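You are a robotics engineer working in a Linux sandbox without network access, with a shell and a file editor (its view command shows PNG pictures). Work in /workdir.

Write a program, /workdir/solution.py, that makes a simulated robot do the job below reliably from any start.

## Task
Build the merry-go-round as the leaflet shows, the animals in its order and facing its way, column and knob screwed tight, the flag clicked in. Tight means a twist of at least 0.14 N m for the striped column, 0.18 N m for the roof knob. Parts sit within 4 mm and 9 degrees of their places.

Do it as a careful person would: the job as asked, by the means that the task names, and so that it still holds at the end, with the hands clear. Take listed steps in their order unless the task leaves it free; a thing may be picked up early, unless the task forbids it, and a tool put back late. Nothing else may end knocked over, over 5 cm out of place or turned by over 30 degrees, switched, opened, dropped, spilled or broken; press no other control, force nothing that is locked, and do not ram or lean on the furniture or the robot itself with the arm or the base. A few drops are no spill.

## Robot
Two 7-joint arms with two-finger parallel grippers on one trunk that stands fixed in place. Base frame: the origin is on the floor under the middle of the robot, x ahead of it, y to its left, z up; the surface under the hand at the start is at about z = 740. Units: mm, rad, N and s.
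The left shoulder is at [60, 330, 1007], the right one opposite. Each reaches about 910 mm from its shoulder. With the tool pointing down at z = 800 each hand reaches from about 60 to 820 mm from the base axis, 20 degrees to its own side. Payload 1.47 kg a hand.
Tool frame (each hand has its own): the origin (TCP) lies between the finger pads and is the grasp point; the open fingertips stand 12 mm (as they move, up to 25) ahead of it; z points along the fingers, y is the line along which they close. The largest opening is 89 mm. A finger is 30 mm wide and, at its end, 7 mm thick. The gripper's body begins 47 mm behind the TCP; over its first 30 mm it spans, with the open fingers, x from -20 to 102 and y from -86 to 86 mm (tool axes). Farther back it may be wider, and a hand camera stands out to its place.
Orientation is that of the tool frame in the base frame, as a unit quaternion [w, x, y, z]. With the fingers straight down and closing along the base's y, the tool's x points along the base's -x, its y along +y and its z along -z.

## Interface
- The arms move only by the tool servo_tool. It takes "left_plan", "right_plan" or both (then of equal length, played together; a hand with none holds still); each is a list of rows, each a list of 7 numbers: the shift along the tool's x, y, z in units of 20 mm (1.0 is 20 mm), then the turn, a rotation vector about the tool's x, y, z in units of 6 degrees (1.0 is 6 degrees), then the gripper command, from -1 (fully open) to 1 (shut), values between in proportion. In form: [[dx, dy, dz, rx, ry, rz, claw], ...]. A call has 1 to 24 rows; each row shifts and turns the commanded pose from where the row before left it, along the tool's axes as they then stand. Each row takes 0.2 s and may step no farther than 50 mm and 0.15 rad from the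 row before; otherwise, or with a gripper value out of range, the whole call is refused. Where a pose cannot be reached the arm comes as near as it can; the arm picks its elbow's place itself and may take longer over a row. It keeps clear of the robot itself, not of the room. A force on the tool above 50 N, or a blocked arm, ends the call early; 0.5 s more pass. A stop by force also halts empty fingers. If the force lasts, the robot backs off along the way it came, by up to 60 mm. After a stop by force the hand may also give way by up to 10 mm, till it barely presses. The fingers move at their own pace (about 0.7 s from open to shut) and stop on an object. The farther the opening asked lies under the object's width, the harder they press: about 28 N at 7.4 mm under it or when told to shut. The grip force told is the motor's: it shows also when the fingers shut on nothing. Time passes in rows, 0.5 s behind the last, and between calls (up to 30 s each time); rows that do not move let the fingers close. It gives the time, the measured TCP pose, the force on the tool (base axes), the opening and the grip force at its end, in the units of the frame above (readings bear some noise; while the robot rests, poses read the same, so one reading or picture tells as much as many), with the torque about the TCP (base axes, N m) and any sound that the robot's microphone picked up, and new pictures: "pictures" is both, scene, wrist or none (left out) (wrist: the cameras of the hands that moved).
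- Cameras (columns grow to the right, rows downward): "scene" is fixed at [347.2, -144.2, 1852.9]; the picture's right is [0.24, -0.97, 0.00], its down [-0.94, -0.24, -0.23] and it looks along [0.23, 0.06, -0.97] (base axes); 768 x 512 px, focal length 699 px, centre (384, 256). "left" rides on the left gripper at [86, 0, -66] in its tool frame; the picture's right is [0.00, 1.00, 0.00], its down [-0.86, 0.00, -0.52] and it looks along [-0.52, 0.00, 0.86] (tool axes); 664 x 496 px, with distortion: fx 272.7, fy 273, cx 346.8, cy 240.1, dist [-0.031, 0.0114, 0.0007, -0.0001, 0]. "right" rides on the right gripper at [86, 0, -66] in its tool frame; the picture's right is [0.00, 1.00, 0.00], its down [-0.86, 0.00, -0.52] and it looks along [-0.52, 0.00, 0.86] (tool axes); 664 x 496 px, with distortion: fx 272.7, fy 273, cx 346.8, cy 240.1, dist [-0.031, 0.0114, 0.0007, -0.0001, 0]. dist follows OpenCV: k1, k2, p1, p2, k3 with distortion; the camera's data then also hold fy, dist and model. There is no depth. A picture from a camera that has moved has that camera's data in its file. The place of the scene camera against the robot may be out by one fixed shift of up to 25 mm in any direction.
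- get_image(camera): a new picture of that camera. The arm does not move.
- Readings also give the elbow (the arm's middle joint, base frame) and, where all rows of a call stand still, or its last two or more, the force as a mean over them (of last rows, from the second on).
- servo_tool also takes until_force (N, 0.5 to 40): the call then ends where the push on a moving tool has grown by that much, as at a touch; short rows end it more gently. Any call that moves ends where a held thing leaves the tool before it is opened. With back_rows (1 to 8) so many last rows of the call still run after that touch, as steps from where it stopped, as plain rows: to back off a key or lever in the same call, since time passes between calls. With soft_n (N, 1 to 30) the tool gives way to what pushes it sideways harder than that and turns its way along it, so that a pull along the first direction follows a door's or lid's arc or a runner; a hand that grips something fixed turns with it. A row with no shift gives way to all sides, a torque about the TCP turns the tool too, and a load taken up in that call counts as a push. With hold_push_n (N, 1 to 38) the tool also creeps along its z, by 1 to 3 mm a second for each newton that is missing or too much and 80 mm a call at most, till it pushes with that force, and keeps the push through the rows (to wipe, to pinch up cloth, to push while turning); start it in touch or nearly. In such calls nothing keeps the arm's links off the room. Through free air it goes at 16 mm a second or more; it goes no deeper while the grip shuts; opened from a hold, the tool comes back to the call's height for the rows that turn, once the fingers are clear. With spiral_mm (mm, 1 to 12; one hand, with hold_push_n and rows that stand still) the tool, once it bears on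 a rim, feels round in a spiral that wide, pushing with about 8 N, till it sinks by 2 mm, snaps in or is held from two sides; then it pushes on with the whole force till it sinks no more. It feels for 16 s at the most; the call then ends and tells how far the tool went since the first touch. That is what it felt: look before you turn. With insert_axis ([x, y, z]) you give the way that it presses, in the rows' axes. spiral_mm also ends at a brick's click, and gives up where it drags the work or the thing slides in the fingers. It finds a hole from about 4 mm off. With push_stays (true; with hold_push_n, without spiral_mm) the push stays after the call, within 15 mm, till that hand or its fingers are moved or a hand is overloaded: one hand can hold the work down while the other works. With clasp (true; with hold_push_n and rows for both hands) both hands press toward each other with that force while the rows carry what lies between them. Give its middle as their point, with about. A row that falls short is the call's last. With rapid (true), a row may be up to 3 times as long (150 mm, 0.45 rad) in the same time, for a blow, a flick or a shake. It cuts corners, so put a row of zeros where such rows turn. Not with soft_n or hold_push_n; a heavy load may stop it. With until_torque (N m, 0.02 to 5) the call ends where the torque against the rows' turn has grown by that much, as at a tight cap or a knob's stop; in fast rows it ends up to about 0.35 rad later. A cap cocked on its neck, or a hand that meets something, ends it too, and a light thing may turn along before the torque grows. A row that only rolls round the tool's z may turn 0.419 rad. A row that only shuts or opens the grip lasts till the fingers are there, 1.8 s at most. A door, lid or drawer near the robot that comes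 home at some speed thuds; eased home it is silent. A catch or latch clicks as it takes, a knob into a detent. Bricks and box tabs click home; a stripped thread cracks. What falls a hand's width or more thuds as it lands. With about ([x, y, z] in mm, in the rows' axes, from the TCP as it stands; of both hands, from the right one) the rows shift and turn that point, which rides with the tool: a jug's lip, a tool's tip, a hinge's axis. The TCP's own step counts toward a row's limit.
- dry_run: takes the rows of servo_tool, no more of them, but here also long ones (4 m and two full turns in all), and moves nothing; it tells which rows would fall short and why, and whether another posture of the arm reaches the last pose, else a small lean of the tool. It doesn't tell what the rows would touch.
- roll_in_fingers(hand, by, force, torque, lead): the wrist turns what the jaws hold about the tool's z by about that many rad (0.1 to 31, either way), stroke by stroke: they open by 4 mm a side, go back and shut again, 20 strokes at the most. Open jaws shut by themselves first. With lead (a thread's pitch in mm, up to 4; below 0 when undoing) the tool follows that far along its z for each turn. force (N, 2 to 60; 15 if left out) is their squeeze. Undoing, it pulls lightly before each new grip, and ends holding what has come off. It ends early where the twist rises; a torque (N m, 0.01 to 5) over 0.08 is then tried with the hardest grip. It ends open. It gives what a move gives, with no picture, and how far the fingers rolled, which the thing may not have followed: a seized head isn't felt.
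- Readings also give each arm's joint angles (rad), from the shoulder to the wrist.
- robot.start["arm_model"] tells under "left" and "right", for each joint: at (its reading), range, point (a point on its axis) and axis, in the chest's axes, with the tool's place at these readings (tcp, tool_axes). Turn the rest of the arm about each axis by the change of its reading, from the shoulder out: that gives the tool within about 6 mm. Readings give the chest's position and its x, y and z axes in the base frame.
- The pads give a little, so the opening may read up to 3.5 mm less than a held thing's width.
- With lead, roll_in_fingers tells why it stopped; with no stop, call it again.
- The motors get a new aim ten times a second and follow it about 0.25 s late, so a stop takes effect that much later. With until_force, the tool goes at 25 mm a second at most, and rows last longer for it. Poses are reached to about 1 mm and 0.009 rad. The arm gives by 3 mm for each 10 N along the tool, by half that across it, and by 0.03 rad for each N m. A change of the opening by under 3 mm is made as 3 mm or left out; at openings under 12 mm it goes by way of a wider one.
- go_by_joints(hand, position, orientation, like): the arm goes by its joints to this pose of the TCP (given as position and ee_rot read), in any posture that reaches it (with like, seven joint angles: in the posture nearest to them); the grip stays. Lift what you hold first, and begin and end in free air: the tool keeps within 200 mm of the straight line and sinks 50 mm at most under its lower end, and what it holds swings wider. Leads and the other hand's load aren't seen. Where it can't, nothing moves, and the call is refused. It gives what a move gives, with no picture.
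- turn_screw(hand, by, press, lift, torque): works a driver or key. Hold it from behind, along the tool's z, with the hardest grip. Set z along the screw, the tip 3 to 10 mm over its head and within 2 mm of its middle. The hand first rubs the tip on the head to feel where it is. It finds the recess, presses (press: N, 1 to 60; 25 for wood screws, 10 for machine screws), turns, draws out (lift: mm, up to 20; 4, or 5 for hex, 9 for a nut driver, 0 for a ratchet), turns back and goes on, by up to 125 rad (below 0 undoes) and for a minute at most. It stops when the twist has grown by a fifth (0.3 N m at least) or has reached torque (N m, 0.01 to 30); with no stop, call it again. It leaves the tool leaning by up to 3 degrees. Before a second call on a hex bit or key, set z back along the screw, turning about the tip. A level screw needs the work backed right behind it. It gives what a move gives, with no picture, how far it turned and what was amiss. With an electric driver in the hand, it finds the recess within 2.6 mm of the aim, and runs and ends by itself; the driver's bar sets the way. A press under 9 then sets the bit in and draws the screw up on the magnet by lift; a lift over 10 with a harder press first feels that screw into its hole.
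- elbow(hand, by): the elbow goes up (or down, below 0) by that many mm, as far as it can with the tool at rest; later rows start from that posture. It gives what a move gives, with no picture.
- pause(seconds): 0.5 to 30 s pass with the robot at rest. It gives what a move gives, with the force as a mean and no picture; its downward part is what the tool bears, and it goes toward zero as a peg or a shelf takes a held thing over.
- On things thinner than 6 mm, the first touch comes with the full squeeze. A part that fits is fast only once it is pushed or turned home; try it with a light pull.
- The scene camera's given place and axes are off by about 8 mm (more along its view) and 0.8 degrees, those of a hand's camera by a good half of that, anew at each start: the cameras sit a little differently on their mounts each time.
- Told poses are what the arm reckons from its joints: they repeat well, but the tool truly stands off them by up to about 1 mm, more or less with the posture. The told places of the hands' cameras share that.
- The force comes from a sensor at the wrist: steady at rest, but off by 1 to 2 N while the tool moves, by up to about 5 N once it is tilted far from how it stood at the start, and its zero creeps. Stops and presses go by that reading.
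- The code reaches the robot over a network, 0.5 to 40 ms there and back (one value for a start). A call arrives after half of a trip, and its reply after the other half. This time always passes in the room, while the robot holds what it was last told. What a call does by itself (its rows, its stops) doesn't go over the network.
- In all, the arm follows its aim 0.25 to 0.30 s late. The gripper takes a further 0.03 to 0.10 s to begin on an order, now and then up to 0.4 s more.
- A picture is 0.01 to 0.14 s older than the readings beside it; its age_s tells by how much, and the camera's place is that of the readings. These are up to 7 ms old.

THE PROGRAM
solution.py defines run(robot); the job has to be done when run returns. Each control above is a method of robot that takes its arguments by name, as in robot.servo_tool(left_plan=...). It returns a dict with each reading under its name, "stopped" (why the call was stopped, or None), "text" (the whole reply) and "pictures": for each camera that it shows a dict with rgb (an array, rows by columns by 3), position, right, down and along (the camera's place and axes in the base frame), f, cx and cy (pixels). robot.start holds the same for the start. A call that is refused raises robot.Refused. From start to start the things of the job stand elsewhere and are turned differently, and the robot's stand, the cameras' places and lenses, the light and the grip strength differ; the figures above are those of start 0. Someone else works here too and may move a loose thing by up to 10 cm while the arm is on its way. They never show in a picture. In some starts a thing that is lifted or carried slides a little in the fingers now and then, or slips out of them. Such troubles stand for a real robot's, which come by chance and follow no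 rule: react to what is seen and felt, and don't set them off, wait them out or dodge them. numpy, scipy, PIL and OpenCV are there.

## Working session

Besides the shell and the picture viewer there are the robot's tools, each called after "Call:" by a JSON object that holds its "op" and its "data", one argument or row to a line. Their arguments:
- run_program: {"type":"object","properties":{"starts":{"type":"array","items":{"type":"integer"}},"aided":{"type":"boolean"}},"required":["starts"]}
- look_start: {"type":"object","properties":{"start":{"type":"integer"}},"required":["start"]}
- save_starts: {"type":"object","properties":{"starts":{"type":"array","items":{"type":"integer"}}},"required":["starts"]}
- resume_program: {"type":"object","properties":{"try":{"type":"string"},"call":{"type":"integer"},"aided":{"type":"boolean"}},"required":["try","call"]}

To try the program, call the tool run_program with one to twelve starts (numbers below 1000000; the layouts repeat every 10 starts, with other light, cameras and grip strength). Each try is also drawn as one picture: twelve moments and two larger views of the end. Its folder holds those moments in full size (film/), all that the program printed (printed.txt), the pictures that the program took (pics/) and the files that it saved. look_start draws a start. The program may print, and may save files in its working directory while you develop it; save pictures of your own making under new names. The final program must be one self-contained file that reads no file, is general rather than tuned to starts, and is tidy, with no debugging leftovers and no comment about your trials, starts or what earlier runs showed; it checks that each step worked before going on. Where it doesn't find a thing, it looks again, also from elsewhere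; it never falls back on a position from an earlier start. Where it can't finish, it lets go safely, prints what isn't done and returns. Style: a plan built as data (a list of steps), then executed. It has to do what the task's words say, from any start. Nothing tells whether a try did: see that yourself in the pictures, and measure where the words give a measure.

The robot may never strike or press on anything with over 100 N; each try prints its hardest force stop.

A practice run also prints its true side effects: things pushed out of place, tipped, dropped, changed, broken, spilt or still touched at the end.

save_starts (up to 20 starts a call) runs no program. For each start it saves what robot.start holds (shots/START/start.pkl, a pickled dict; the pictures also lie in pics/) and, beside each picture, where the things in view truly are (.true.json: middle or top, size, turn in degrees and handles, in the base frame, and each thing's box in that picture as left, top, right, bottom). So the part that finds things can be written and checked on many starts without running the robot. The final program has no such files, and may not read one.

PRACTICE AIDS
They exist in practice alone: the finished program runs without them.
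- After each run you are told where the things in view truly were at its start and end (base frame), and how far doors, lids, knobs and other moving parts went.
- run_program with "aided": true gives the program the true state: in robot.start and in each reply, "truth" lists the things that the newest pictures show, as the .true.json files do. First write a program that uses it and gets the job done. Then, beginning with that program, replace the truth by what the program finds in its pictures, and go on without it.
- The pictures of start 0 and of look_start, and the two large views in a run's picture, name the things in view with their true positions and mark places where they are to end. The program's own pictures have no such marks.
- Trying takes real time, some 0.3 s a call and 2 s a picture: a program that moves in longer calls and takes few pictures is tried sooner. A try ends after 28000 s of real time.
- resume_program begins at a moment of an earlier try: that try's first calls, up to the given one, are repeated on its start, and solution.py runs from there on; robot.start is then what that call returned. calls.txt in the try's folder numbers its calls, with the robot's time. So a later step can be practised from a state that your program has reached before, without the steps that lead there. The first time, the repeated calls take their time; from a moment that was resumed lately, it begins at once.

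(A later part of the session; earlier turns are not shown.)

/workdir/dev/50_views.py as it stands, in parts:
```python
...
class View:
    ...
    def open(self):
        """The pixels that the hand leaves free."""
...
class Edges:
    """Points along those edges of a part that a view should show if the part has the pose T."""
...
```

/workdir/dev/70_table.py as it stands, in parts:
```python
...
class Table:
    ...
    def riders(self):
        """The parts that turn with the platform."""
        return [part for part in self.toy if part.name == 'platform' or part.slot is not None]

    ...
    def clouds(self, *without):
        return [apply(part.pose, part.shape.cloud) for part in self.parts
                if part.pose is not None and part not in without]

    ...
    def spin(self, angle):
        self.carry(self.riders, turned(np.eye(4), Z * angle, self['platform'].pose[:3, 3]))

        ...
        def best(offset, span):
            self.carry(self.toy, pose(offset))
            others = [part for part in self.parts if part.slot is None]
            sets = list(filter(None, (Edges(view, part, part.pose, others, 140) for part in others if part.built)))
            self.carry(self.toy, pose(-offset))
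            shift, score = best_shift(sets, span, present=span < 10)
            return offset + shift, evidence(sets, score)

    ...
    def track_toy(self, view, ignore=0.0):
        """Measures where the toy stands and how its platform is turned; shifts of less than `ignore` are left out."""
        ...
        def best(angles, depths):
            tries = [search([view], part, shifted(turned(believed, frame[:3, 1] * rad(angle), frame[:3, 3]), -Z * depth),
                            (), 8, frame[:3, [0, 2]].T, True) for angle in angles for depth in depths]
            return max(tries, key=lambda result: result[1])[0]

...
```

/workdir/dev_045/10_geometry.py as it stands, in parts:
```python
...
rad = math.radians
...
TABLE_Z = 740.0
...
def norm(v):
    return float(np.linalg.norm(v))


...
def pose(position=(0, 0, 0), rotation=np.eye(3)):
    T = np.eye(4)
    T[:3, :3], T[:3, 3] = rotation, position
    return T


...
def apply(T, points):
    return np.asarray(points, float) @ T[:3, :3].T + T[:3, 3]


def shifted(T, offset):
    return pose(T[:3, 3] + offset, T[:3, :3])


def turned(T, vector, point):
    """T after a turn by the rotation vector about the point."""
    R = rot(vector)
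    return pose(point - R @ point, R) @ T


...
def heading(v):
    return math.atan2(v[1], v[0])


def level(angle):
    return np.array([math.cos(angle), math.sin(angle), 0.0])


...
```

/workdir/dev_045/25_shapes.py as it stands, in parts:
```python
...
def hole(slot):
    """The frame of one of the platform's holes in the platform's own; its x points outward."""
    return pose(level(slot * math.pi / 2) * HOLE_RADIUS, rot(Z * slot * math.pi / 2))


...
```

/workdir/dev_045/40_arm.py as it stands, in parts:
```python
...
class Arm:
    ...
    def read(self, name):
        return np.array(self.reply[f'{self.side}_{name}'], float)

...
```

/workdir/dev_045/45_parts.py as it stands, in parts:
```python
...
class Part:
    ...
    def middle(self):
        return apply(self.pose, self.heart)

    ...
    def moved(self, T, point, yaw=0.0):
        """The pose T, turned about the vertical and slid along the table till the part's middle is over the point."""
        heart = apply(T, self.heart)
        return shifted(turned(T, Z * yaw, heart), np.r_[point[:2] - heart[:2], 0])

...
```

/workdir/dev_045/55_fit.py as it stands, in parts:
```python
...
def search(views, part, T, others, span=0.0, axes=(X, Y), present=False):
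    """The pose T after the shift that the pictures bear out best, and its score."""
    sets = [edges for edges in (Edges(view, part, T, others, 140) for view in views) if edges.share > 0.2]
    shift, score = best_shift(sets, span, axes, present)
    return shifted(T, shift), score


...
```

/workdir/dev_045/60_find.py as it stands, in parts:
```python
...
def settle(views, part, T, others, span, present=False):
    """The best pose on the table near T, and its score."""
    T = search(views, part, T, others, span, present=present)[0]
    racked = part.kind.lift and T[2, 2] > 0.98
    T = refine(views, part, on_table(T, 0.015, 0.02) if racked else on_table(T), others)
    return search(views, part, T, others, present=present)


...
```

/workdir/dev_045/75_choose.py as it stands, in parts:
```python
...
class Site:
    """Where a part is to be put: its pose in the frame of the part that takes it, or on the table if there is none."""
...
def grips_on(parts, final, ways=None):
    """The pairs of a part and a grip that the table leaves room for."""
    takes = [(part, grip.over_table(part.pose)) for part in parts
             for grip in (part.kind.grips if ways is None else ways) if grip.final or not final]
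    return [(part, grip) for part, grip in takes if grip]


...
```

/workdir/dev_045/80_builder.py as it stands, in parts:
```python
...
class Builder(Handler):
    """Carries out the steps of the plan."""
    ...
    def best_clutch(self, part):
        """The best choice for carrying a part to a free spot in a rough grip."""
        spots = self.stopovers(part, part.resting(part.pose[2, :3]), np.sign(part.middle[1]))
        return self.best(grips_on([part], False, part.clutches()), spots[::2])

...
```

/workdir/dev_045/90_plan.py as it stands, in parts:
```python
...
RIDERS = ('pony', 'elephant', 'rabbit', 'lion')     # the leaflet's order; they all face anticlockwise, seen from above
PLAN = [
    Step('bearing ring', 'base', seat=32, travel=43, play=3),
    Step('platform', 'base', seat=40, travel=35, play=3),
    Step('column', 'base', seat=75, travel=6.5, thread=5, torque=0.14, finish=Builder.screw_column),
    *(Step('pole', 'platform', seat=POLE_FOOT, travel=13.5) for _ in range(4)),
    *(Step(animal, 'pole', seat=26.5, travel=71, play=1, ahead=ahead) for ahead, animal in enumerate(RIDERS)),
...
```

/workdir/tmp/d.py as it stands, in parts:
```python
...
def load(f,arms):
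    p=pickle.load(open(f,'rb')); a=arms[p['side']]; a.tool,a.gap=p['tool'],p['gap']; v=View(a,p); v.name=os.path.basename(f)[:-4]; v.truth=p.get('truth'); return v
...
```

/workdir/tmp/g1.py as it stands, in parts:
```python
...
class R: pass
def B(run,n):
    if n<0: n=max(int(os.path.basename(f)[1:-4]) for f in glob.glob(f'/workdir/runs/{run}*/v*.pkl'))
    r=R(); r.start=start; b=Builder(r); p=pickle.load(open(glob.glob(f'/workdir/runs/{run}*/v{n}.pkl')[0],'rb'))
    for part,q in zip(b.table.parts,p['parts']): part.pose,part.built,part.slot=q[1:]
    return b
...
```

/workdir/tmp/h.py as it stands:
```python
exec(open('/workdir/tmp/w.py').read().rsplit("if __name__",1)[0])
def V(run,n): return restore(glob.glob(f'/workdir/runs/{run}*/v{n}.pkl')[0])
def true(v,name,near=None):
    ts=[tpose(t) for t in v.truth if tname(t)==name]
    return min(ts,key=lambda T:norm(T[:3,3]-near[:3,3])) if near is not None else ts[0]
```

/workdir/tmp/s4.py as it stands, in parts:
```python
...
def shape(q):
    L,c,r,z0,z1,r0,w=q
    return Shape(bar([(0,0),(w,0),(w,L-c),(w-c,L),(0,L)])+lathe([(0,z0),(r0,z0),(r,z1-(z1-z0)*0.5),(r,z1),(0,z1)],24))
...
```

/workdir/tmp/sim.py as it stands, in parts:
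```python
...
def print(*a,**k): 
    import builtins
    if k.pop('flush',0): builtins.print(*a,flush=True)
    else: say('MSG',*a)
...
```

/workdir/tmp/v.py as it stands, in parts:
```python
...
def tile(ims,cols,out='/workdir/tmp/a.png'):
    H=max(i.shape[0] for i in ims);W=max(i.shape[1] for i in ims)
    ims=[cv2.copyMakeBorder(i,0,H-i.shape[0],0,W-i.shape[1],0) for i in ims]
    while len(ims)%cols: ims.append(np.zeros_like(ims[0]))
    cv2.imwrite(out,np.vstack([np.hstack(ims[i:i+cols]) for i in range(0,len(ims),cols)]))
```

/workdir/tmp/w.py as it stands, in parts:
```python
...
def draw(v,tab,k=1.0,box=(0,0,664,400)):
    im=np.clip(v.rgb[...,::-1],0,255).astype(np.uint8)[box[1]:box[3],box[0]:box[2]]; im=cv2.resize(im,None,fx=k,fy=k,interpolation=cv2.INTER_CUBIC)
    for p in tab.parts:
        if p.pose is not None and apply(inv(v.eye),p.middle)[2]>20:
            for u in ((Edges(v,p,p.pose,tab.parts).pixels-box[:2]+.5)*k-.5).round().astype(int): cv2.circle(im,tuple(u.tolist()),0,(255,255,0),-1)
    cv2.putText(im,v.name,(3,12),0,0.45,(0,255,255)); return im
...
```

```bash
cd /workdir; cat tmp/g1.py tmp/k4.py tmp/st.py tmp/two.sh; cat tmp/sim.py; cat dev/25_shapes.py
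```

```text
# which haul would be chosen in a saved state
import os; os.environ['UPTO']='99'
exec(open('/workdir/tmp/d.py').read())
start=pickle.load(open('/workdir/shots/0/start.pkl','rb'))
class R: pass
def B(run,n):
    if n<0: n=max(int(os.path.basename(f)[1:-4]) for f in glob.glob(f'/workdir/runs/{run}*/v*.pkl'))
    r=R(); r.start=start; b=Builder(r); p=pickle.load(open(glob.glob(f'/workdir/runs/{run}*/v{n}.pkl')[0],'rb'))
    for part,q in zip(b.table.parts,p['parts']): part.pose,part.built,part.slot=q[1:]
    return b
if __name__=='__main__':
  for run,n,name in (('036_start60',333,'pole'),('036_start65',327,'pole'),('036_start61',196,'column'),('036_start63',812,'knob'),('036_start68',710,'lion'),('040_start76',421,'pole'),('040_start77',-1,'pole'),('040_start78',766,'flag')):
    b=B(run,n); part=b.table.all(name,False)[0]; t=time.time()
    def ap(arm,part,grip):
        f=sys._getframe(2).f_locals; c=f['choice']; print(round(c.cost,1),c.arm.side,c.grip.name,c.grip.width,apply(c.site.pose,part.heart).round(),'clutch',round(b.best_clutch(part).cost,1),[(round(float(c.cost),1),*apply(c.site.pose,part.heart)[:2].round().tolist()) for c in itertools.islice(b.drags(part),2)],end=' '); raise Trouble
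    b.approach=ap
    print(run,part.middle.round(),end=' ')
    try: print(b.haul(part))
    except Trouble: pass
    print(round(time.time()-t,1),'s')
exec(open('/workdir/tmp/g1.py').read().rsplit("if __name__",1)[0])
def setup(run,n):
    b=B(run,n); p=pickle.load(open(glob.glob(f'/workdir/runs/{run}*/v{n}.pkl')[0],'rb')); a=b.arms[p['side']=='left']
    for arm,T,gap in ((a,p['tool'],p['gap']),(b.other(a),b.other(a).home,88.9)):
        arm.reply={**arm.reply,f'{arm.side}_position':T[:3,3],f'{arm.side}_ee_rot':np.roll(Rotation.from_matrix(T[:3,:3]).as_quat(),1),f'{arm.side}_finger_gap':gap,f'{arm.side}_joint angles':arm.joints.solve([T])[0][0]}
        arm.aim,arm.opening=T,gap
    if p['load']:
        a.hold=p['load'][1]; a.grip=Grip(**p['load'][2]); a.load=min([q for q in b.table.parts if q.name==p['load'][0] and q.pose is not None],key=lambda q:norm(q.pose[:3,3]-(a.aim@a.hold)[:3,3]))
    return b,a
def toolat(run,n): return pickle.load(open(glob.glob(f'/workdir/runs/{run}*/v{n}.pkl')[0],'rb'))['tool']
if __name__=='__main__':
  for run,n,m in (('040_start79',256,260),('042_start97',777,781)):
    b,a=setup(run,n); a.opening=24 if not a.load else 0; sp=b.space(a); goal=toolat(run,m)
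    carry=sorted({b.table.headroom(a.load,line(a.aim,goal)),OVER_ALL}) if a.load else []
    legs=next(routes(a,goal,sp,carry),None)
    if legs is None: print(run,'no route'); continue
    way=[a.aim]+sum(legs,[])
    print(run,[(*T[:3,3].round().astype(int).tolist(),round(sp.room(a,[T]))) for T in way[:7]])
    print('  dense',[round(sp.room(a,[T])) for A,B in zip(way,way[1:]) for T in line(A,B,6)][:30])
# st.py RUN VIEW STEP : a state to resume from, right after that picture -> tmp/state.pkl
import sys,glob,pickle
d=glob.glob(f'/workdir/runs/{sys.argv[1]}*')[0]; s=pickle.load(open(f'{d}/state{sys.argv[3]}.pkl','rb')); v=pickle.load(open(f'{d}/v{sys.argv[2]}.pkl','rb'))
s['parts']=[q[1:] for q in v['parts']]; s['n']=int(sys.argv[2]); k=v['side']=='left'; s['arms'][k]=(*s['arms'][k][:2],v['gap']); s['arms'][1-k]=(*s['arms'][1-k][:2],88.9)
pickle.dump(s,open('/workdir/tmp/state.pkl','wb'))
#!/bin/bash
# two.sh MODE first last
cd /workdir; export OMP_NUM_THREADS=1
(timeout ${T:-560} python3 tmp/sim.py $1 $(seq $2 2 $3) > tmp/o1.txt 2>&1 &  timeout ${T:-560} python3 tmp/sim.py $1 $(seq $(($2+1)) 2 $3) > tmp/o2.txt 2>&1; wait); cat tmp/o1.txt tmp/o2.txt | cut -c1-${W:-330}
# paper simulator: sim.py MODE seeds...   MODE letters: f = full motion, m = parts moved, d = drops, v = verbose
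import os; os.environ['UPTO']='99'
exec(open('/workdir/tmp/d.py').read())
import traceback
MODE=sys.argv[1]
RUNS={0:'034_start30',1:'031_start1',2:'034_start32',3:'030_start3',4:'030_start4',5:'034_start35',6:'034_start36',7:'034_start47',8:'031_start8',9:'034_start39'}
S=types.SimpleNamespace()
class Refused(Exception): pass
LIM=np.array([[-3.054,3.054],[-2.02,2.05],[-3.054,3.054],[0.4,3.15],[-3.054,3.054],[-1.65,3.1],[-3.054,3.054]])
def track(K,q,T):
    q=q.copy()
    for i in range(12):
        F,points,axes=K.forward(q[None]); e=np.r_[(T[:3,3]-F[0,:3,3])/200,rotvec(T@inv(F[0]))]
        if norm(e)<3e-3: return q,True
        J=np.c_[np.cross(axes[0],F[0,:3,3]-points[0])/200,axes[0]]
        q=np.clip(q+np.linalg.solve(J@J.T+1e-3*np.eye(7),J@e),*LIM.T)
    return q,norm(e)<0.02
class Paper:
    Refused=Refused
    def __init__(s,start):
        s.start=start; s.r=dict(start); s.K={k:Kinematics(start,k) for k in ('left','right')}; s.width=0; s.rows=0
        s.T={k:pose(start[k+'_position'],Rotation.from_quat(np.roll(start[k+'_ee_rot'],-1)).as_matrix()) for k in s.K}
    def put(s,k,T,q,text=''):
        s.T[k]=T; s.r=dict(s.r,text=text,stopped=None); s.r[k+'_position']=T[:3,3]; s.r[k+'_ee_rot']=np.roll(Rotation.from_matrix(T[:3,:3]).as_quat(),1); s.r[k+'_joint angles']=q
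        s.r[k+'_elbow']=s.K[k].forward(np.array([q]))[1][0,3]; return s.r
    def play(s,kw,real):
        k='left' if 'left_plan' in kw else 'right'; T=s.T[k]; q=np.array(s.r[k+'_joint angles']); short=False; rows=kw[k+'_plan']
        if not 0<len(rows)<25: raise Refused('rows')
        for n,row in enumerate(rows):
            row=np.array(row)
            if real and (norm(row[:3])*20>50.01 or norm(row[3:6])*rad(6)>0.1501): raise Refused('step')
            N=T@pose(row[:3]*20,rot(row[3:6]*rad(6)))
            if 'f' in MODE:
                for P in line(T,N,50): q,ok=track(s.K[k],q,P); short|=not ok
            T=N
        if 'f' not in MODE: q=s.K[k].solve([T])[0][0]
        return k,T,q,short
    def dry_run(s,**kw): return dict(text='would fall short' if s.play(kw,0)[3] else 'ok')
    def servo_tool(s,**kw):
        if kw.get('until_force')==3: return dict(s.r,stopped='force')
        k,T,q,short=s.play(kw,1); s.rows+=len(kw[k+'_plan'])
        if short: T=s.K[k].forward(q[None])[0][0]; say('SHORT',k)
        r=s.put(k,T,q,'out of reach' if short else 'heard: snap' if kw.get('until_force')==12 else '')
        want=(1-kw[k+'_plan'][-1][6])/2*FULL_GAP; r[k+'_finger_gap']=max(want,s.width) if want<1 else want; return r
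    def elbow(s,hand,by):
        q=s.K[hand].solve([s.T[hand]])[0][0]; old=np.array(s.r[hand+'_joint angles']); q[6]=old[6]+wrap(q[6]-old[6])
        return s.put(hand,s.T[hand],q if np.abs(q-old)[4:].max()<1.5 and abs(q[6])<3.05 else old)
    def go_by_joints(s,hand,position,orientation,like): say('swing'); return s.put(hand,pose(position,Rotation.from_quat(np.roll(orientation,-1)).as_matrix()),np.array(like))
    def roll_in_fingers(s,hand,**k):
        r=s.put(hand,shifted(s.T[hand],-5*Z),s.r[hand+'_joint angles'],'fingers rolled: 30 rose to the torque'); r[hand+'_finger_gap']=45; return r
def say(*a):
    S.log.append(' '.join(map(str,a)))
    if 'v' in MODE: print('   ',*a,flush=True)
PIC=np.zeros((496,664,3),np.float32)
def look(arm):
    v=View.__new__(View); v.arm,v.tool,v.gap=arm,arm.tool,arm.gap; v.raw=PIC; v.K=np.array([[273,0,340],[0,273,245],[0,0,1.]]); v.distortion=np.zeros(5)
    v.told=arm.tool@pose(CAMERA,np.c_[(0,1,0),(-.857,0,-.515),(-.515,0,.857)]); return v
Arm.look=look
def discover(tab,views):
    for p in tab.missing:
        if p in S.truth and views: p.pose=S.truth[p]
Table.discover=discover; Table.relocate=lambda *a:True; Table.review=Table.check_neighbours=lambda *a:None; Table.track_toy=lambda *a,**k:True; Table.track_upright=lambda *a:0.9; Table.track_load=lambda *a:(0,0)
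Builder.starts_thread=lambda *a:True
Builder.confirm_animals=lambda *a:None
_lose=Part.lose
def lose(p):
    if p.pose is not None: S.truth[p]=p.pose
    _lose(p)
Part.lose=lose
def scatter(tab,p,near,radius,stances):
    for _ in range(300):
        spot=near+radius*np.sqrt(S.rng.random())*level(S.rng.random()*7); T=p.moved(stances[S.rng.integers(len(stances))],spot,S.rng.random()*7 if len(stances)>1 or radius>100 else 0)
        pts=np.vstack(tab.clouds(p)); pts=pts[pts[:,2]<800]
        if 280<spot[0]<880 and abs(spot[1])<640 and cKDTree(pts[:,:2]).query(apply(T,p.shape.cloud)[:,:2])[0].min()>5 and apply(inv(tab['leaflet'].pose),spot)[0]<0 or spot[1]>300 and spot[0]<880 and cKDTree(pts[:,:2]).query(apply(T,p.shape.cloud)[:,:2])[0].min()>30: return T
    return p.pose
def fmt(p): return 'lost' if p.pose is None else f'{p.middle[:2].round()} up{p.pose[2,:3].round(1)} z{round(np.degrees(heading(p.pose[:,2])))} x{round(np.degrees(heading(p.pose[:,0])))}'
_pick=Builder.pick
def pick(b,arm,p,g):
    b.arms[0].robot.width=g.width; say('pick',p.name,arm.side[0],g.name); _pick(b,arm,p,g)
    if S.drop.get(p.name):
        S.drop[p.name]-=1; arm.load=None; b.arms[0].robot.width=0; arm.set_gap(0); p.lose(); p.pose=S.truth[p]
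        st=p.stances; w=st+st[1:3]*3*(p.name in RIDERS)
        if p.name=='pole': w=st[1:]
        if p.name=='column': w=st[:1]
        p.pose=scatter(b.table,p,p.middle,220,w); say('DROP',p.name,fmt(p)); p.lose(); raise Dropped('dropped')
Builder.pick=pick
def wrapped(name,f=lambda *a:''):
    g=getattr(Builder,name)
    def h(b,*a):
        r=g(b,*a); say(name,f(r,*a)); return r
    setattr(Builder,name,h)
wrapped('spin',lambda r,a:round(np.degrees(a))); wrapped('haul',lambda r,p:r); wrapped('relay',lambda r,p,*a:f'{r} {fmt(p)}'); wrapped('arrange',lambda r,t,s:f'{s.part} {r.cost:.1f}')
_set=Builder.set_down
def set_down(b,arm,site): _set(b,arm,site); b.arms[0].robot.width=0
Builder.set_down=set_down
_servo=Arm.servo
def servo(arm,poses,**k):
    b=S.b
    if 'f' in MODE and len(poses)>2 and 'hold_push_n' not in k and k.get('until_force') not in (12,3):
        sp=b.space(arm); room=min(sp.hand_room(T,max(arm.gap,1)) for T in trail([arm.aim,*poses],8))
        if room<1.5:
            T=min(poses,key=lambda T:sp.hand_room(T,max(arm.gap,1))); d,n=min((box_distances(hand_boxes(arm.gap),apply(inv(T),apply(p.pose,p.shape.cloud)).T).min(),p.name) for p in b.table.parts if p.pose is not None and p is not arm.load)
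            if room!=0 and not (n=='crown ring' and b.table['flag'].built): say('CLOSE',round(room,1),arm.side,T[:3,3].round(),n,round(d,1),[round(sp.hand_room(T,max(arm.gap,1))) for T in poses])
    if arm.load and not k: S.high+=[(arm.load.name,underside(arm,T)-TABLE_Z) for T in poses]
    return _servo(arm,poses,**k)
Arm.servo=servo
_glide=Builder.glide
def glide(b,arm,goal):
    r=_glide(b,arm,goal)
    if not r and 'g' in MODE:
        sp=b.space(arm); f=lambda T:f'{T[:3,3].round()} z{T[:3,2].round(1)} x{T[:3,0].round(1)} q{arm.joints.solve([T])[0][0].round(1)} s{arm.joints.solve([T])[1][0]:.1f} room {sp.room(arm,T):.0f} up {[len(list(ways_up(arm,T,z,sp))) for z in FLOORS]}'
        say('NOGLIDE routes',len(list(routes(arm,goal,sp,[]))),'q',arm.read('joint angles').round(1),'\n      from',f(arm.aim),'\n      to',f(goal))
    return r
Builder.glide=glide
def print(*a,**k): 
    import builtins
    if k.pop('flush',0): builtins.print(*a,flush=True)
    else: say('MSG',*a)
for seed in map(int,sys.argv[2:]):
    lay=seed%10; S.rng=np.random.default_rng(seed); S.log=[]; S.truth={}; S.high=[]; t0=time.time()
    st=pickle.load(open(f'/workdir/runs/{RUNS[lay]}/state0.pkl','rb')); R=Paper(pickle.load(open(f'/workdir/shots/{lay}/start.pkl','rb'))); S.b=b=Builder(R)
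    for p,v in zip(b.table.parts,st['parts']): p.pose,p.built,p.slot=v
    S.drop={s.part:1 for s in PLAN if 'd' in MODE and S.rng.random()<0.6}
    if 'm' in MODE:
        for p in b.table.parts:
            if p.name not in ('leaflet','holder','pole','base') and S.rng.random()<0.5: p.pose=scatter(b.table,p,p.middle,100,[p.pose])
    res='ok'; fails=[]
    try: b.clear_site()
    except Trouble as e: print(e); b.recover()
    say('cleared')
    if 'c' in MODE: print(seed,S.log,flush=True); continue
    for step in PLAN:
        n=len(S.log)
        job=Job(step)
        while not job.done and job.tries<TRIES:
            try: b.attempt(job)
            except Trouble as e: print(e); b.recover()
            except Exception: res=traceback.format_exc()[-350:]; break
        ok=job.done
        if not ok:
            p=b.table.all(step.part,False)[0] if b.table.all(step.part,False) else None
            fails.append(step.part+' '+(fmt(p) if p and p.pose is not None else '')+' '+' | '.join(list(dict.fromkeys(S.log[n:]))[:7]))
            pickle.dump(dict(step=PLAN.index(step),parts=[(q.pose,q.built,q.slot) for q in b.table.parts]),open(f'/workdir/tmp/fail{seed}_{step.part[:4]}.pkl','wb'))
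            if p is None: break
            site=b.sites(step)[0]; p.pose,p.built,p.slot=shifted(site.pose,-Z*step.thread),True,site.slot; b.failures.clear()
    b.stand_clear()
    count=lambda w:sum(l.startswith(w) for l in S.log)
    print(seed,res,{w:count(w) for w in ('DROP','relay True','haul True','spin','swing','SHORT','CLOSE','MSG') if count(w)},'worst',max([float(l.split()[-1]) for l,m in zip(S.log,S.log[1:]) if l.startswith('arrange') and m.startswith('pick')]),f'rows {R.rows} {time.time()-t0:.0f}s',flush=True)
    if 'h' in MODE: print('   ',' '.join(f'{n[:4]} {len(h)}:{np.mean(h):.0f}/{max(h):.0f}' for n in dict.fromkeys(n for n,_ in S.high) for h in [[z for m,z in S.high if m==n]]),flush=True)
    for f in fails: print('    FAIL',f[:420],flush=True)
    for l in dict.fromkeys(l for l in S.log if l.startswith(('CLOSE','MSG')) and 'dropped' not in l and 'cannot be picked' not in l): print('    ',l,flush=True)
OUTLINES = {  # side views of the animals: x forward from the square hole, z up from the feet
    'pony': [(-24.7, 0), (-16.4, 0), (-14.2, 15), (13.7, 15), (16.7, 0), (24.8, 0), (24.8, 5), (23.2, 19.6),
             (25.2, 25.6), (24.2, 32.6), (27.2, 43.8), (34.3, 42.2), (36.7, 44.4), (37.1, 47.2), (28.9, 57.6),
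             (25.6, 60.2), (21.8, 60.8), (20.4, 65), (18.3, 65), (17.7, 56.5), (10.1, 39), (-14.6, 39), (-23.5, 36),
             (-34.4, 32), (-36.4, 29), (-36, 15.6), (-33.8, 13.4), (-31.1, 15), (-29.7, 24), (-27.9, 25.8),
             (-26.3, 24.4), (-24.5, 17)],
    'elephant': [(-25.2, 0), (-12, 0), (-11.8, 15.8), (12.8, 15.8), (13, 0), (24.2, 0), (24.4, 26.2), (29.4, 30.3),
                 (37, 43.5), (36.2, 58.4), (34, 60.6), (31.4, 59.4), (30.4, 49.5), (28.4, 48.7), (24.4, 51), (20.6, 51),
                 (16.6, 49.7), (11.6, 46.9), (-11.4, 46.9), (-17.6, 46.1), (-22.6, 43.3), (-27, 37.3), (-28.4, 30.5),
                 (-27.6, 25.4), (-25.8, 22.2)],
    'rabbit': [(-27.3, 0), (-15.8, 0), (-12.3, 14.8), (14.7, 14.8), (17.6, 0), (25.8, 0), (25.6, 4.4), (22.4, 20.4),
               (22.2, 29.4), (29.9, 31.2), (32.7, 33.6), (33.1, 37.4), (30.9, 42), (25, 46.4), (20, 48.2), (17.2, 58.8),
               (13.5, 65.4), (10, 64.4), (10.3, 55.4), (13.1, 46), (9.9, 37.8), (4, 38.4), (-12.9, 42.6), (-20.8, 40.4),
               (-26.3, 36.4), (-31.5, 35.8), (-34, 32.4), (-34, 29), (-31.5, 26.4), (-27.7, 25.6), (-26.5, 20.4)],
    'lion': [(-25.3, 0), (-15.4, 0), (-13.2, 15.6), (13.7, 15.6), (15.9, 0), (25.6, 0), (25, 9.5), (23, 24.3),
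             (25.2, 30.8), (32.3, 29.3), (33.7, 32.8), (36.9, 34.8), (37.2, 40.7), (32.3, 45.1), (32.9, 51.6),
             (24.4, 50.6), (22.8, 55.6), (20.8, 56.2), (18.2, 49.9), (11.5, 49.3), (11.5, 42.9), (6.2, 40.9), (6, 37.2),
             (-17.6, 37.2), (-22.7, 36.2), (-27.3, 41.1), (-26.7, 49.5), (-29.7, 52.4), (-33.6, 51.4), (-34.4, 46.1),
             (-33.2, 40.2), (-25.9, 31.6), (-26.5, 25.3), (-24.9, 19.4)],
}

HOLE_RADIUS = 66.0          # of the ring of square holes in the platform
POLE_FOOT = 2.5             # how high over the platform's underside a pole stands
POLE_PITCH = 55.0           # of the poles in their holder
LEAN = rad(29)              # of the leaflet
POLE = (bar([(0, 0), (5, 0), (5, 112.1), (3.5, 113.6), (0, 113.6)])
        + lathe([(0, 34.2), (7.5, 34.2), (8.8, 37), (8.8, 41), (0, 41)], 24))


def ring_shape(outer, bore):
    return Shape(lathe([(bore, 0), (outer, 0), (outer, 7.3), (bore, 7.3), (bore, 0)]))


def hole(slot):
    """The frame of one of the platform's holes in the platform's own; its x points outward."""
    return pose(level(slot * math.pi / 2) * HOLE_RADIUS, rot(Z * slot * math.pi / 2))


@functools.cache
def platform_shape(taken=()):
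    """The platform, with poles in the holes that are taken."""
    corners = [(x * 5.3, y * 5.3, 16) for x, y in ((1, -1), (1, 1), (-1, 1), (-1, -1))]
    rims = [edge for slot in range(4) if slot not in taken for edge in square_rim(apply(hole(slot), corners))]
    poles = [apply(shifted(hole(slot), Z * POLE_FOOT), face) for slot in taken for face in POLE]
    return Shape(lathe([(9.5, 0), (92, 0), (92, 16), (21, 16), (21, 32.1), (9.5, 32.1), (9.5, 0)], 64) + poles, rims)


def animal_shape(outline):
    x, z = np.array([p for p in outline if -15.5 < p[0] < 12.5 and 30 < p[1] < 47.1][::-1]).T
    corners = [(a * 5.25, b * 5.25, np.interp(a * 5.25, x, z)) for a, b in ((1, -1), (1, 1), (-1, 1), (-1, -1))]
    return Shape(slab(outline, 19.7), square_rim(corners))


def leaflet_shape(width=420, height=297):
    top = (height * math.sin(LEAN), height * math.cos(LEAN))
    shape = Shape(slab([(0, 0), (3, 0), (top[0] + 3, top[1]), top], width))
    shape.cloud = np.array([(share * top[0] + back * (1 - share), y, share * top[1]) for back in (0, 60, 120)
                            for y in np.linspace(-width / 2, width / 2, 45) for share in np.linspace(0, 1, 32)])
    return shape


SHAPES = {
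    'base': Shape(lathe([(0, 0), (99.8, 0), (99.8, 19.4), (89.6, 31.5), (0, 31.5)], 64)
                  + lathe([(9, 31.5), (9, 71.3), (6.5, 74.3), (4, 74.3), (4, 85), (3, 86), (0, 86)], 24)),
    'bearing ring': ring_shape(24.1, 9.5),
    'platform': platform_shape(),
    'column': Shape(lathe([(0, 0), (16.1, 0), (16.1, 89.6), (3.7, 89.6), (3.7, 151.6), (2.7, 152.6), (0, 152.6)], 32)),
    'pole': Shape(POLE),
    'roof': Shape(lathe([(4.4, 0), (96, 0), (96, 9.2), (17.9, 30.5), (17.9, 45), (4.4, 45), (4.4, 0)], 60)),
    'crown ring': ring_shape(21, 4.5),
    'knob': Shape(lathe([(0, 8), (3.7, 8), (3.7, 0), (14.7, 0), (14.7, 19.7), (10.8, 24.8), (3.1, 24.8), (3.1, 18),
                         (0, 18)], 36)),
    'flag': Shape(lathe([(0, 0), (3, 0), (3, 11.3), (8, 11.3), (8, 26.3), (2.5, 26.3), (2.5, 61), (0, 61)], 24)
                  + slab([(2.5, 41.5), (32.5, 50.25), (2.5, 59)], 1.5)),
    'holder': Shape(slab([(-135, 0), (135, 0), (135, 22), (-135, 22)], 50)),
    'leaflet': leaflet_shape(),
    **{name: animal_shape(outline) for name, outline in OUTLINES.items()},
}
```

```bash
cd /workdir && cat > tmp/pl.py <<'E'
# an animal lying on the platform: can a hand get at it?
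exec(open('/workdir/tmp/g1.py').read().rsplit("if __name__",1)[0])
def state(lay,step):
    r=R(); r.start=start; b=Builder(r); st=pickle.load(open(f'/workdir/runs/044_start{110+lay}/state{step}.pkl','rb'))
    for p,v in zip(b.table.parts,st['parts']): p.pose,p.built,p.slot=v
    return b
def lay_on(b,p,rng):
    t=b.table; c=t['platform'].pose[:3,3]; p.lost_at=c; sts=p.stances; p.lost_at=None
    sts=sts+sts[1:3]*3 if p.name in RIDERS else sts[1:] if p.name=='pole' else sts
    pts=np.vstack(t.clouds(p)); tree=cKDTree(pts[pts[:,2]>c[2]+19])
    for _ in range(3000):
        T=shifted(p.moved(sts[rng.integers(len(sts))],c+85*np.sqrt(rng.random())*level(7*rng.random()),7*rng.random()),Z*(c[2]+16-TABLE_Z))
        cl=apply(T,p.shape.cloud)
        if tree.query(cl)[0].min()>2.5 and np.linalg.norm(cl[:,:2]-c[:2],axis=1).min()>17: return T
if __name__=='__main__':
  for seed in map(int,sys.argv[1:]):
    rng=np.random.default_rng(seed); step=7+seed%4; t0=time.time()
    if seed<0: b=B('045_start123',-1); step=10; p=b.table['lion']
    else: b=state(seed%10,step); p=b.table[PLAN[step].part]; p.pose=lay_on(b,p,rng)
    t=b.table; c=t['platform'].pose[:3,3]
    def costs(): return round(b.best_clutch(p).cost,1), round(b.best(grips_on([p],False),[Site(None,p.pose)]).cost,1)
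    out=[costs()]
    for r in sorted(t.riders[1:],key=lambda r:(norm((t['platform'].pose@hole(r.slot))[:2,3]-p.middle[:2]),r.name=='pole')):
        if min(out[-1])<math.inf: break
        cost=b.best(grips_on([r],True),[Site(None,shifted(r.pose,Z*60))]).cost
        out.append(f'{r.name}{r.slot} {cost:.0f}')
        if cost<math.inf and not (r.name=='pole' and sum(q.slot==r.slot for q in t.riders)>1): r.pose,r.built,r.slot=None,False,None
        out.append(costs())
    print(seed,p.name,'r',round(norm((p.middle-c)[:2])),'at',round(np.degrees(heading(p.middle-c))),'up',p.pose[2,:3].round(1),*[o if isinstance(o,str) else '(%g %g)'%o for o in out],f'{time.time()-t0:.0f}s',flush=True)
E
export OMP_NUM_THREADS=1; (timeout 500 python3 tmp/pl.py -1 $(seq 0 19) > tmp/o1.txt 2>&1 & timeout 500 python3 tmp/pl.py $(seq 20 39) > tmp/o2.txt 2>&1; wait); cat tmp/o1.txt tmp/o2.txt
```

```text
Traceback (most recent call last):
  File "/workdir/tmp/pl.py", line 17, in <module>
    rng=np.random.default_rng(seed); step=7+seed%4; t0=time.time()
  File "numpy/random/_generator.pyx", line 5082, in numpy.random._generator.default_rng
  File "numpy/random/_pcg64.pyx", line 123, in numpy.random._pcg64.PCG64.__init__
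  File "numpy/random/bit_generator.pyx", line 535, in numpy.random.bit_generator.BitGenerator.__init__
  File "numpy/random/bit_generator.pyx", line 315, in numpy.random.bit_generator.SeedSequence.__init__
  File "numpy/random/bit_generator.pyx", line 389, in numpy.random.bit_generator.SeedSequence.get_assembled_entropy
  File "numpy/random/bit_generator.pyx", line 140, in numpy.random.bit_generator._coerce_to_uint32_array
  File "numpy/random/bit_generator.pyx", line 70, in numpy.random.bit_generator._int_to_uint32_array
ValueError: expected non-negative integer
20 pony r 71 at 180 up [ 0. -1.  0.] (10.8 5.4) 2s
21 elephant r 83 at -89 up [ 0. -1.  0.] (5.3 inf) 1s
22 rabbit r 72 at -70 up [-0.8  0.  -0.6] (4.9 inf) 2s
23 lion r 49 at 160 up [0. 0. 1.] (inf inf) pole1 1 (3.9 3.1) 6s
24 pony r 54 at -129 up [-1.   0.   0.3] (11 inf) 2s
25 elephant r 81 at 142 up [ 0. -1.  0.] (5.2 inf) 2s
26 rabbit r 43 at -139 up [1.  0.  0.2] (8.1 inf) 4s
27 lion r 84 at -72 up [ 0. -1.  0.] (6.6 inf) 1s
28 pony r 62 at -45 up [0.8 0.  0.6] (6.4 inf) 2s
29 elephant r 79 at -178 up [0. 0. 1.] (6.2 5.5) 3s
30 rabbit r 75 at -12 up [1.  0.  0.2] (inf inf) pole0 1 (3.4 1.5) 4s
31 lion r 84 at -42 up [ 0.1  0.  -1. ] (6.6 inf) 2s
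32 pony r 77 at -176 up [0. 1. 0.] (6.1 inf) 2s
33 elephant r 82 at 119 up [0. 1. 0.] (5.4 5.3) 2s
34 rabbit r 79 at 97 up [0. 0. 1.] (3.4 2.4) 2s
35 lion r 66 at -134 up [ 0. -1.  0.] (11.7 inf) 3s
36 pony r 70 at -155 up [ 0. -1.  0.] (6.2 inf) 2s
37 elephant r 66 at 88 up [-1.   0.   0.3] (3.9 4.8) 2s
38 rabbit r 82 at 16 up [ 0.6  0.  -0.8] (6.8 inf) 2s
39 lion r 60 at 29 up [ 0. -1.  0.] (5.9 inf) 2s
```

```bash
cd /workdir && sed -i 's/default_rng(seed)/default_rng(abs(seed))/; s/c+85\*np/c+58*np/' tmp/pl.py; export OMP_NUM_THREADS=1; (timeout 500 python3 tmp/pl.py -1 $(seq 0 19) > tmp/o1.txt 2>&1 & timeout 500 python3 tmp/pl.py $(seq 20 39) > tmp/o2.txt 2>&1; wait); cat tmp/o1.txt tmp/o2.txt | sed 's/  */ /g'
```

```text
-1 lion r 34 at 109 up [ 0.1 0. -1. ] (inf inf) elephant2 inf (inf inf) pole2 1 (inf inf) pony1 2 (inf inf) pole1 1 (inf inf) rabbit3 3 (inf inf) pole3 1 (inf inf) pole0 1 (inf inf) 27s
0 pony r 47 at -84 up [-1. 0. 0.3] (inf inf) pole0 1 (4.1 5.2) 4s
1 elephant r 43 at 11 up [1. 0. 0.1] (inf inf) pony1 inf (inf inf) pole1 3 (inf inf) pole0 1 (inf inf) pole2 1 (inf inf) pole3 1 (inf inf) 14s
2 rabbit r 57 at -75 up [1. 0. 0.2] (inf inf) pole3 1 (4 4.8) 5s
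3 lion r 53 at 172 up [0. 0. 1.] (11.5 6) 4s
4 pony r 47 at 54 up [-0.8 0. -0.6] (5.5 inf) 2s
5 elephant r 54 at 135 up [0. 0. 1.] (10.3 inf) 3s
6 rabbit r 58 at -106 up [ 0.6 0. -0.8] (6.1 inf) 2s
7 lion r 32 at -9 up [0. 0. 1.] (inf inf) pole1 1 (7.6 inf) 5s
8 pony r 39 at -72 up [0. 0. 1.] (inf inf) pole3 2 (8.5 7.3) 4s
9 elephant r 58 at 36 up [ 0.3 0. -1. ] (11 inf) 2s
10 rabbit r 41 at -20 up [-0.8 0. -0.6] (inf inf) pole0 1 (5.9 inf) 5s
11 lion r 39 at -83 up [0. 0. 1.] (inf inf) pole0 1 (inf inf) rabbit3 3 (6.3 4.7) 8s
12 pony r 56 at 18 up [0. 1. 0.] (inf inf) pole0 1 (inf inf) pole3 1 (7.5 inf) 4s
13 elephant r 52 at 33 up [0. 0. 1.] (inf inf) pole1 1 (6.4 5) 5s
14 rabbit r 57 at -161 up [0. 0. 1.] (inf inf) pony2 3 (inf inf) pole2 1 (6.6 inf) 9s
15 lion r 53 at -137 up [-1. 0. 0.3] (6.6 inf) 3s
16 pony r 54 at 2 up [0.8 0. 0.6] (inf inf) pole0 1 (6.2 inf) 5s
17 elephant r 50 at 6 up [ 0. -1. 0.] (inf inf) pole0 1 (inf inf) pole3 1 (inf inf) pole1 1 (inf inf) pony2 3 (inf inf) pole2 1 (inf inf) 9s
18 rabbit r 56 at 29 up [0. 1. 0.] (inf inf) pole1 1 (inf inf) pole0 1 (inf inf) pony2 3 (inf inf) pole2 1 (inf inf) elephant3 3 (inf inf) pole3 2 (inf inf) 13s
19 lion r 56 at -68 up [ 0. -1. 0.] (inf inf) elephant0 3 (10 inf) 5s
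20 pony r 43 at 54 up [0.8 0. 0.6] (inf inf) pole1 3 (7.3 6.5) 6s
21 elephant r 45 at -75 up [1. 0. 0.1] (8.6 inf) 3s
22 rabbit r 52 at 169 up [-1. 0. 0.2] (inf inf) pony1 3 (inf inf) pole1 1 (6.4 inf) 13s
23 lion r 47 at 145 up [0. 0. 1.] (inf inf) rabbit0 inf (inf inf) pole0 2 (inf inf) pole1 1 (4.8 inf) 16s
24 pony r 44 at -132 up [-1. 0. 0.3] (inf inf) pole3 1 (6.4 inf) 4s
25 elephant r 56 at 142 up [ 0. -1. 0.] (9.9 inf) 3s
26 rabbit r 55 at 87 up [ 0.6 0. -0.8] (inf inf) elephant1 inf (inf inf) pole1 1 (inf inf) pole2 1 (6.6 inf) 15s
27 lion r 32 at 49 up [0. 0. 1.] (inf inf) pony2 inf (inf inf) pole2 2 (inf inf) pole1 1 (inf inf) elephant3 3 (inf inf) pole3 1 (inf inf) rabbit0 4 (inf inf) pole0 2 (inf inf) 24s
28 pony r 56 at -149 up [-0.8 0. -0.6] (5.6 5.8) 2s
29 elephant r 46 at 34 up [-1. 0. 0.3] (inf inf) pole0 1 (6.5 inf) 6s
30 rabbit r 51 at -12 up [1. 0. 0.2] (inf inf) pole0 1 (4.3 1.4) 5s
31 lion r 44 at 96 up [0. 0. 1.] (inf inf) elephant2 inf (inf inf) pole2 1 (inf inf) pony1 2 (inf inf) pole1 2 (inf inf) rabbit3 3 (inf inf) pole3 1 (inf inf) pole0 1 (inf inf) 30s
32 pony r 43 at 165 up [-0.8 0. -0.6] (inf inf) pole1 2 (5.2 7.1) 6s
33 elephant r 57 at -144 up [0. 0. 1.] (inf inf) pole3 1 (3.8 inf) 7s
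34 rabbit r 54 at 97 up [0. 0. 1.] (inf inf) pole1 1 (3.5 3) 6s
35 lion r 44 at 41 up [0. 0. 1.] (inf inf) elephant0 inf (inf inf) pole0 2 (inf inf) rabbit1 3 (inf inf) pole1 1 (inf inf) pony3 3 (inf inf) pole3 1 (inf inf) pole2 1 (inf inf) 24s
36 pony r 54 at -10 up [-1. 0. 0.3] (10.1 inf) 2s
37 elephant r 49 at 98 up [0. 0. 1.] (7.8 7.7) 3s
38 rabbit r 56 at 16 up [ 0.6 0. -0.8] (inf inf) pole0 1 (4.2 inf) 4s
39 lion r 36 at -117 up [1. 0. 0.2] (inf inf) elephant0 inf (inf inf) pole0 1 (inf inf) pony3 4 (8.2 inf) 18s
```

```bash
cd /workdir && python3 - <<'E'
s=open('tmp/pl.py').read()
s=s.replace("    def costs(): return round(b.best_clutch(p).cost,1), round(b.best(grips_on([p],False),[Site(None,p.pose)]).cost,1)","""    def one(): return round(min(b.best_clutch(p).cost,b.best(grips_on([p],False),[Site(None,p.pose)]).cost),1)
    def costs():
        res=[one()]
        for to in (150,210):
            a=rad(to)-heading(p.middle-c); t.spin(a); p.pose=turned(p.pose,Z*a,c); res.append(one()); t.spin(-a); p.pose=turned(p.pose,-Z*a,c)
        return res[0],min(res[1:])""").replace("if min(out[-1])<math.inf: break","if out[-1][0]<math.inf or len(out)>7: break")
open('tmp/pl2.py','w').write(s)
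E
export OMP_NUM_THREADS=1; (timeout 560 python3 tmp/pl2.py -1 0 1 2 7 8 10 11 12 13 14 16 17 18 19 > tmp/o1.txt 2>&1 & timeout 560 python3 tmp/pl2.py 20 22 23 24 26 27 29 30 31 32 33 34 35 38 39 > tmp/o2.txt 2>&1; wait); cat tmp/o1.txt tmp/o2.txt | sed 's/  */ /g; s/inf/-/g'
```

```text
-1 lion r 34 at 109 up [ 0.1 0. -1. ] (- -) elephant2 - (- -) pole2 1 (- -) pony1 2 (- -) pole1 1 (- -) 56s
0 pony r 47 at -84 up [-1. 0. 0.3] (- 8.9) pole0 1 (4.1 4) 12s
1 elephant r 43 at 11 up [1. 0. 0.1] (- 10.5) pony1 - (- 10.5) pole1 3 (- 10.5) pole0 1 (- 10.5) pole2 1 (- 10.5) 44s
2 rabbit r 57 at -75 up [1. 0. 0.2] (- 13.1) pole3 1 (4 4.1) 15s
7 lion r 32 at -9 up [0. 0. 1.] (- -) pole1 1 (7.6 7.4) 19s
8 pony r 39 at -72 up [0. 0. 1.] (- -) pole3 2 (7.3 5.9) 14s
10 rabbit r 41 at -20 up [-0.8 0. -0.6] (- -) pole0 1 (5.9 5.5) 16s
11 lion r 39 at -83 up [0. 0. 1.] (- 12.4) pole0 1 (- 11.7) rabbit3 3 (4.7 4.7) 30s
12 pony r 56 at 18 up [0. 1. 0.] (- 7.8) pole0 1 (- 4.4) pole3 1 (7.5 4.4) 12s
13 elephant r 52 at 33 up [0. 0. 1.] (- 6.9) pole1 1 (5 5.6) 17s
14 rabbit r 57 at -161 up [0. 0. 1.] (- -) pony2 3 (- -) pole2 1 (6.6 6.5) 29s
16 pony r 54 at 2 up [0.8 0. 0.6] (- 5.4) pole0 1 (6.2 5.4) 17s
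17 elephant r 50 at 6 up [ 0. -1. 0.] (- -) pole0 1 (- 6.8) pole3 1 (- 5) pole1 1 (- 5) pony2 3 (- 5) 24s
18 rabbit r 56 at 29 up [0. 1. 0.] (- 8.7) pole1 1 (- 7.5) pole0 1 (- 4.7) pony2 3 (- 4.7) pole2 1 (- 4.7) 31s
19 lion r 56 at -68 up [ 0. -1. 0.] (- -) elephant0 3 (10 8.9) 17s
20 pony r 43 at 54 up [0.8 0. 0.6] (- 6.5) pole1 3 (6.5 5.5) 17s
22 rabbit r 52 at 169 up [-1. 0. 0.2] (- -) pony1 3 (- -) pole1 1 (6.4 6.3) 36s
23 lion r 47 at 145 up [0. 0. 1.] (- -) rabbit0 - (- -) pole0 2 (- -) pole1 1 (4.8 4.6) 50s
24 pony r 44 at -132 up [-1. 0. 0.3] (- -) pole3 1 (6.4 5.8) 13s
26 rabbit r 55 at 87 up [ 0.6 0. -0.8] (- 11.4) elephant1 - (- 11.4) pole1 1 (- 11.4) pole2 1 (6.6 6.2) 46s
27 lion r 32 at 49 up [0. 0. 1.] (- -) pony2 - (- -) pole2 2 (- -) pole1 1 (- -) elephant3 3 (- -) 59s
29 elephant r 46 at 34 up [-1. 0. 0.3] (- -) pole0 1 (6.5 6.5) 17s
30 rabbit r 51 at -12 up [1. 0. 0.2] (- -) pole0 1 (1.4 1.3) 16s
31 lion r 44 at 96 up [0. 0. 1.] (- -) elephant2 - (- -) pole2 1 (- -) pony1 2 (- -) pole1 2 (- 7.2) 63s
32 pony r 43 at 165 up [-0.8 0. -0.6] (- -) pole1 2 (5.2 5.1) 17s
33 elephant r 57 at -144 up [0. 0. 1.] (- -) pole3 1 (3.8 3.8) 21s
34 rabbit r 54 at 97 up [0. 0. 1.] (- -) pole1 1 (3 3) 17s
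35 lion r 44 at 41 up [0. 0. 1.] (- -) elephant0 - (- -) pole0 2 (- -) rabbit1 3 (- -) pole1 1 (- -) 58s
38 rabbit r 56 at 16 up [ 0.6 0. -0.8] (- 9) pole0 1 (4.2 2.9) 13s
39 lion r 36 at -117 up [1. 0. 0.2] (- -) elephant0 - (- -) pole0 1 (- -) pony3 4 (8.2 8.2) 52s
```

```bash
cd /workdir && grep -B22 -m1 -E "^ *193 +track_toy" runs/044_start118/log.txt | grep -E 'track_toy|upright|step|!!' | cut -c1-120; cat > tmp/x1.py <<'E'
exec(open('/workdir/tmp/h.py').read())
v,tab=V('044_start118',193); a=draw(v,tab); T=true(v,'platform'); print(tab['platform'].pose[:3,3]-T[:3,3])
others=[p for p in tab.parts if p is not tab['platform']]
for T0 in (tab['platform'].pose,T):
    r=settle([v],tab['platform'],T0,others,4,True); print(r[0][:3,3]-T[:3,3],r[1],Edges(v,tab['platform'],r[0],others).share)
tab.track_toy(v); tile([a,draw(v,tab)],2)
E
OMP_NUM_THREADS=1 python3 tmp/x1.py
```

```text
 161  track_toy v161 7.00 -> True base off [ 0.5 -0.1  0.2] yaw -0 tilt 0/0.0
 173  track_toy v173 -> True platform off [-0.5  0.3  0.3] yaw 0 tilt 0/0.0
 173  track_upright v173 platform -> 0.87 platform off [-0.5  0.4  0.3] yaw 0 tilt 0/0.0
 173 == step 2 column t=287.5 cpu=42 pics=39
 193  track_toy v193 -> True platform off [-2.3  5.8  0.3] yaw 1 tilt 0/0.0
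[-0.45264069  0.3618002   0.28226903]
[-2.27195007  5.77555305  1.33569935] 0.7847751729049921 0.609375
[-2.27393821  5.86995899  1.22900895] 0.7757246994671895 0.6175548589341693
```

View /workdir/tmp/a.png

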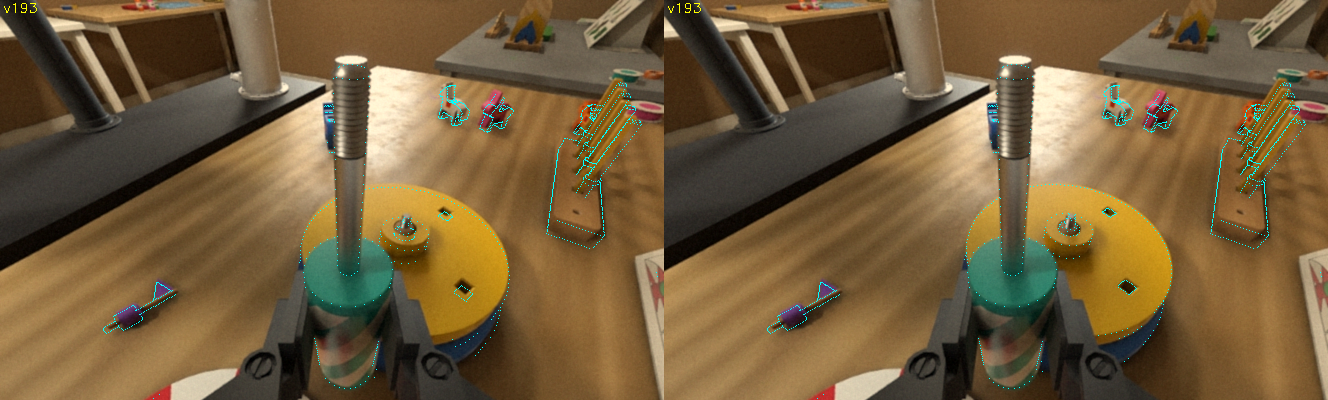

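```bash
cd /workdir && grep -E "^ *(18[6-9]|19[0-7]) " runs/044_start118/log.txt | cut -c1-150; grep mount runs/044_start118/log.txt; python3 - <<'E'
import glob,re,numpy as np,pickle,collections
D=collections.defaultdict(list)
for f in sorted(glob.glob('runs/04[2-5]*/log.txt')):
    L=open(f).read().split('\n'); el={int(l.split()[0]) for l in L if ' elbow ' in l and l.split()[0].isdigit()}
    step=''
    for i,l in enumerate(L):
        m=re.search(r'== step \d+ (.*) t=',l)
        if m: step=m[1]
        m=re.search(r'track_toy v(\d+) -> True \w+ off \[(.*?)\]',l)
        if m and 'track_load' in L[i-1]:
            e=np.linalg.norm(np.array(m[2].split(),float)[:2]); D[step,int(m[1])-1 in el].append(e)
            if e>2.8: print(f[5:18],m[1],step,int(m[1])-1 in el,m[2],pickle.load(open(f[:-7]+f'v{m[1]}.pkl','rb')).get('age_s'))
for k in sorted(D): print(k,len(D[k]),np.quantile(D[k],[.5,.9,1]).round(1))
E
```

```text
 187 line_up R site(base,None)
 188  track_load v188 -> (0.61,0.00) column off [-1.8 -0.8 -0.7] yaw -0 tilt 90/90.1
 188  lookout v188 site(base,None) -> [ 599 -187  875]z[-5  8 -3]x[-1  2 10] 
 192  elbow r 158 [-0.2  1.   0.2  1.1  0.9  1.9 -2.3]
 193  track_load v193 -> (1.29,0.01) column off [-0.5  0.7 -1.3] yaw 0 tilt 1/0.7
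 193  track_toy v193 -> True platform off [-2.3  5.8  0.3] yaw 1 tilt 0/0.0
 193  track_upright v193 base -> 0.75 base off [-1.3  5.8  0.2] yaw -0 tilt 0/0.0
 196  track_toy v196 7.00 -> False platform off [-2.3  5.8  0.3] yaw 1 tilt 0/0.0
 197  track_toy v197 7.00 -> True platform off [-2.3  5.8  0.3] yaw 1 tilt 0/0.0
 197  track_load v196 -> (0.72,0.00) column off [ 0.6  0.4 -1.6] yaw -0 tilt 0/0.5
 197 enter R site(base,None) column
  84 mount [-0.2  1.5 -4.4] [ 0.  -0.  -0.2]
  84 mount [ 7.6  0.4 -7. ] [ 0.   0.1 -0.5]
044_start118/ 193 column True -2.3  5.8  0.3 0.129
045_start124/ 460 pole False  0.8 -3.  -0.2 0.018
('bearing ring', False) 26 [0.7 1.5 2. ]
('bearing ring', True) 14 [0.6 1.1 1.1]
('column', False) 21 [0.9 1.3 1.7]
('column', True) 17 [0.6 1.4 6.2]
('crown ring', False) 28 [1.2 1.7 2. ]
('crown ring', True) 5 [0.9 1.6 2. ]
('elephant', False) 25 [0.5 1.4 2.2]
('elephant', True) 13 [0.4 1.9 2.1]
('flag', False) 34 [0.9 1.7 2.4]
('flag', True) 4 [0.9 1.4 1.5]
('knob', False) 32 [0.9 1.6 2.3]
('knob', True) 3 [1.9 2.1 2.1]
('lion', False) 28 [0.9 1.6 2.7]
('lion', True) 8 [0.9 1.5 1.9]
('platform', False) 3 [0.4 0.9 1. ]
('pole', False) 132 [0.6 1.4 3.1]
('pole', True) 26 [0.6 1.3 2.1]
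('pony', False) 25 [0.9 1.7 2.1]
('pony', True) 14 [0.7 1.5 2.2]
('rabbit', False) 23 [0.9 1.6 2. ]
('rabbit', True) 15 [0.8 1.2 1.3]
('roof', False) 3 [1.  1.2 1.2]
```

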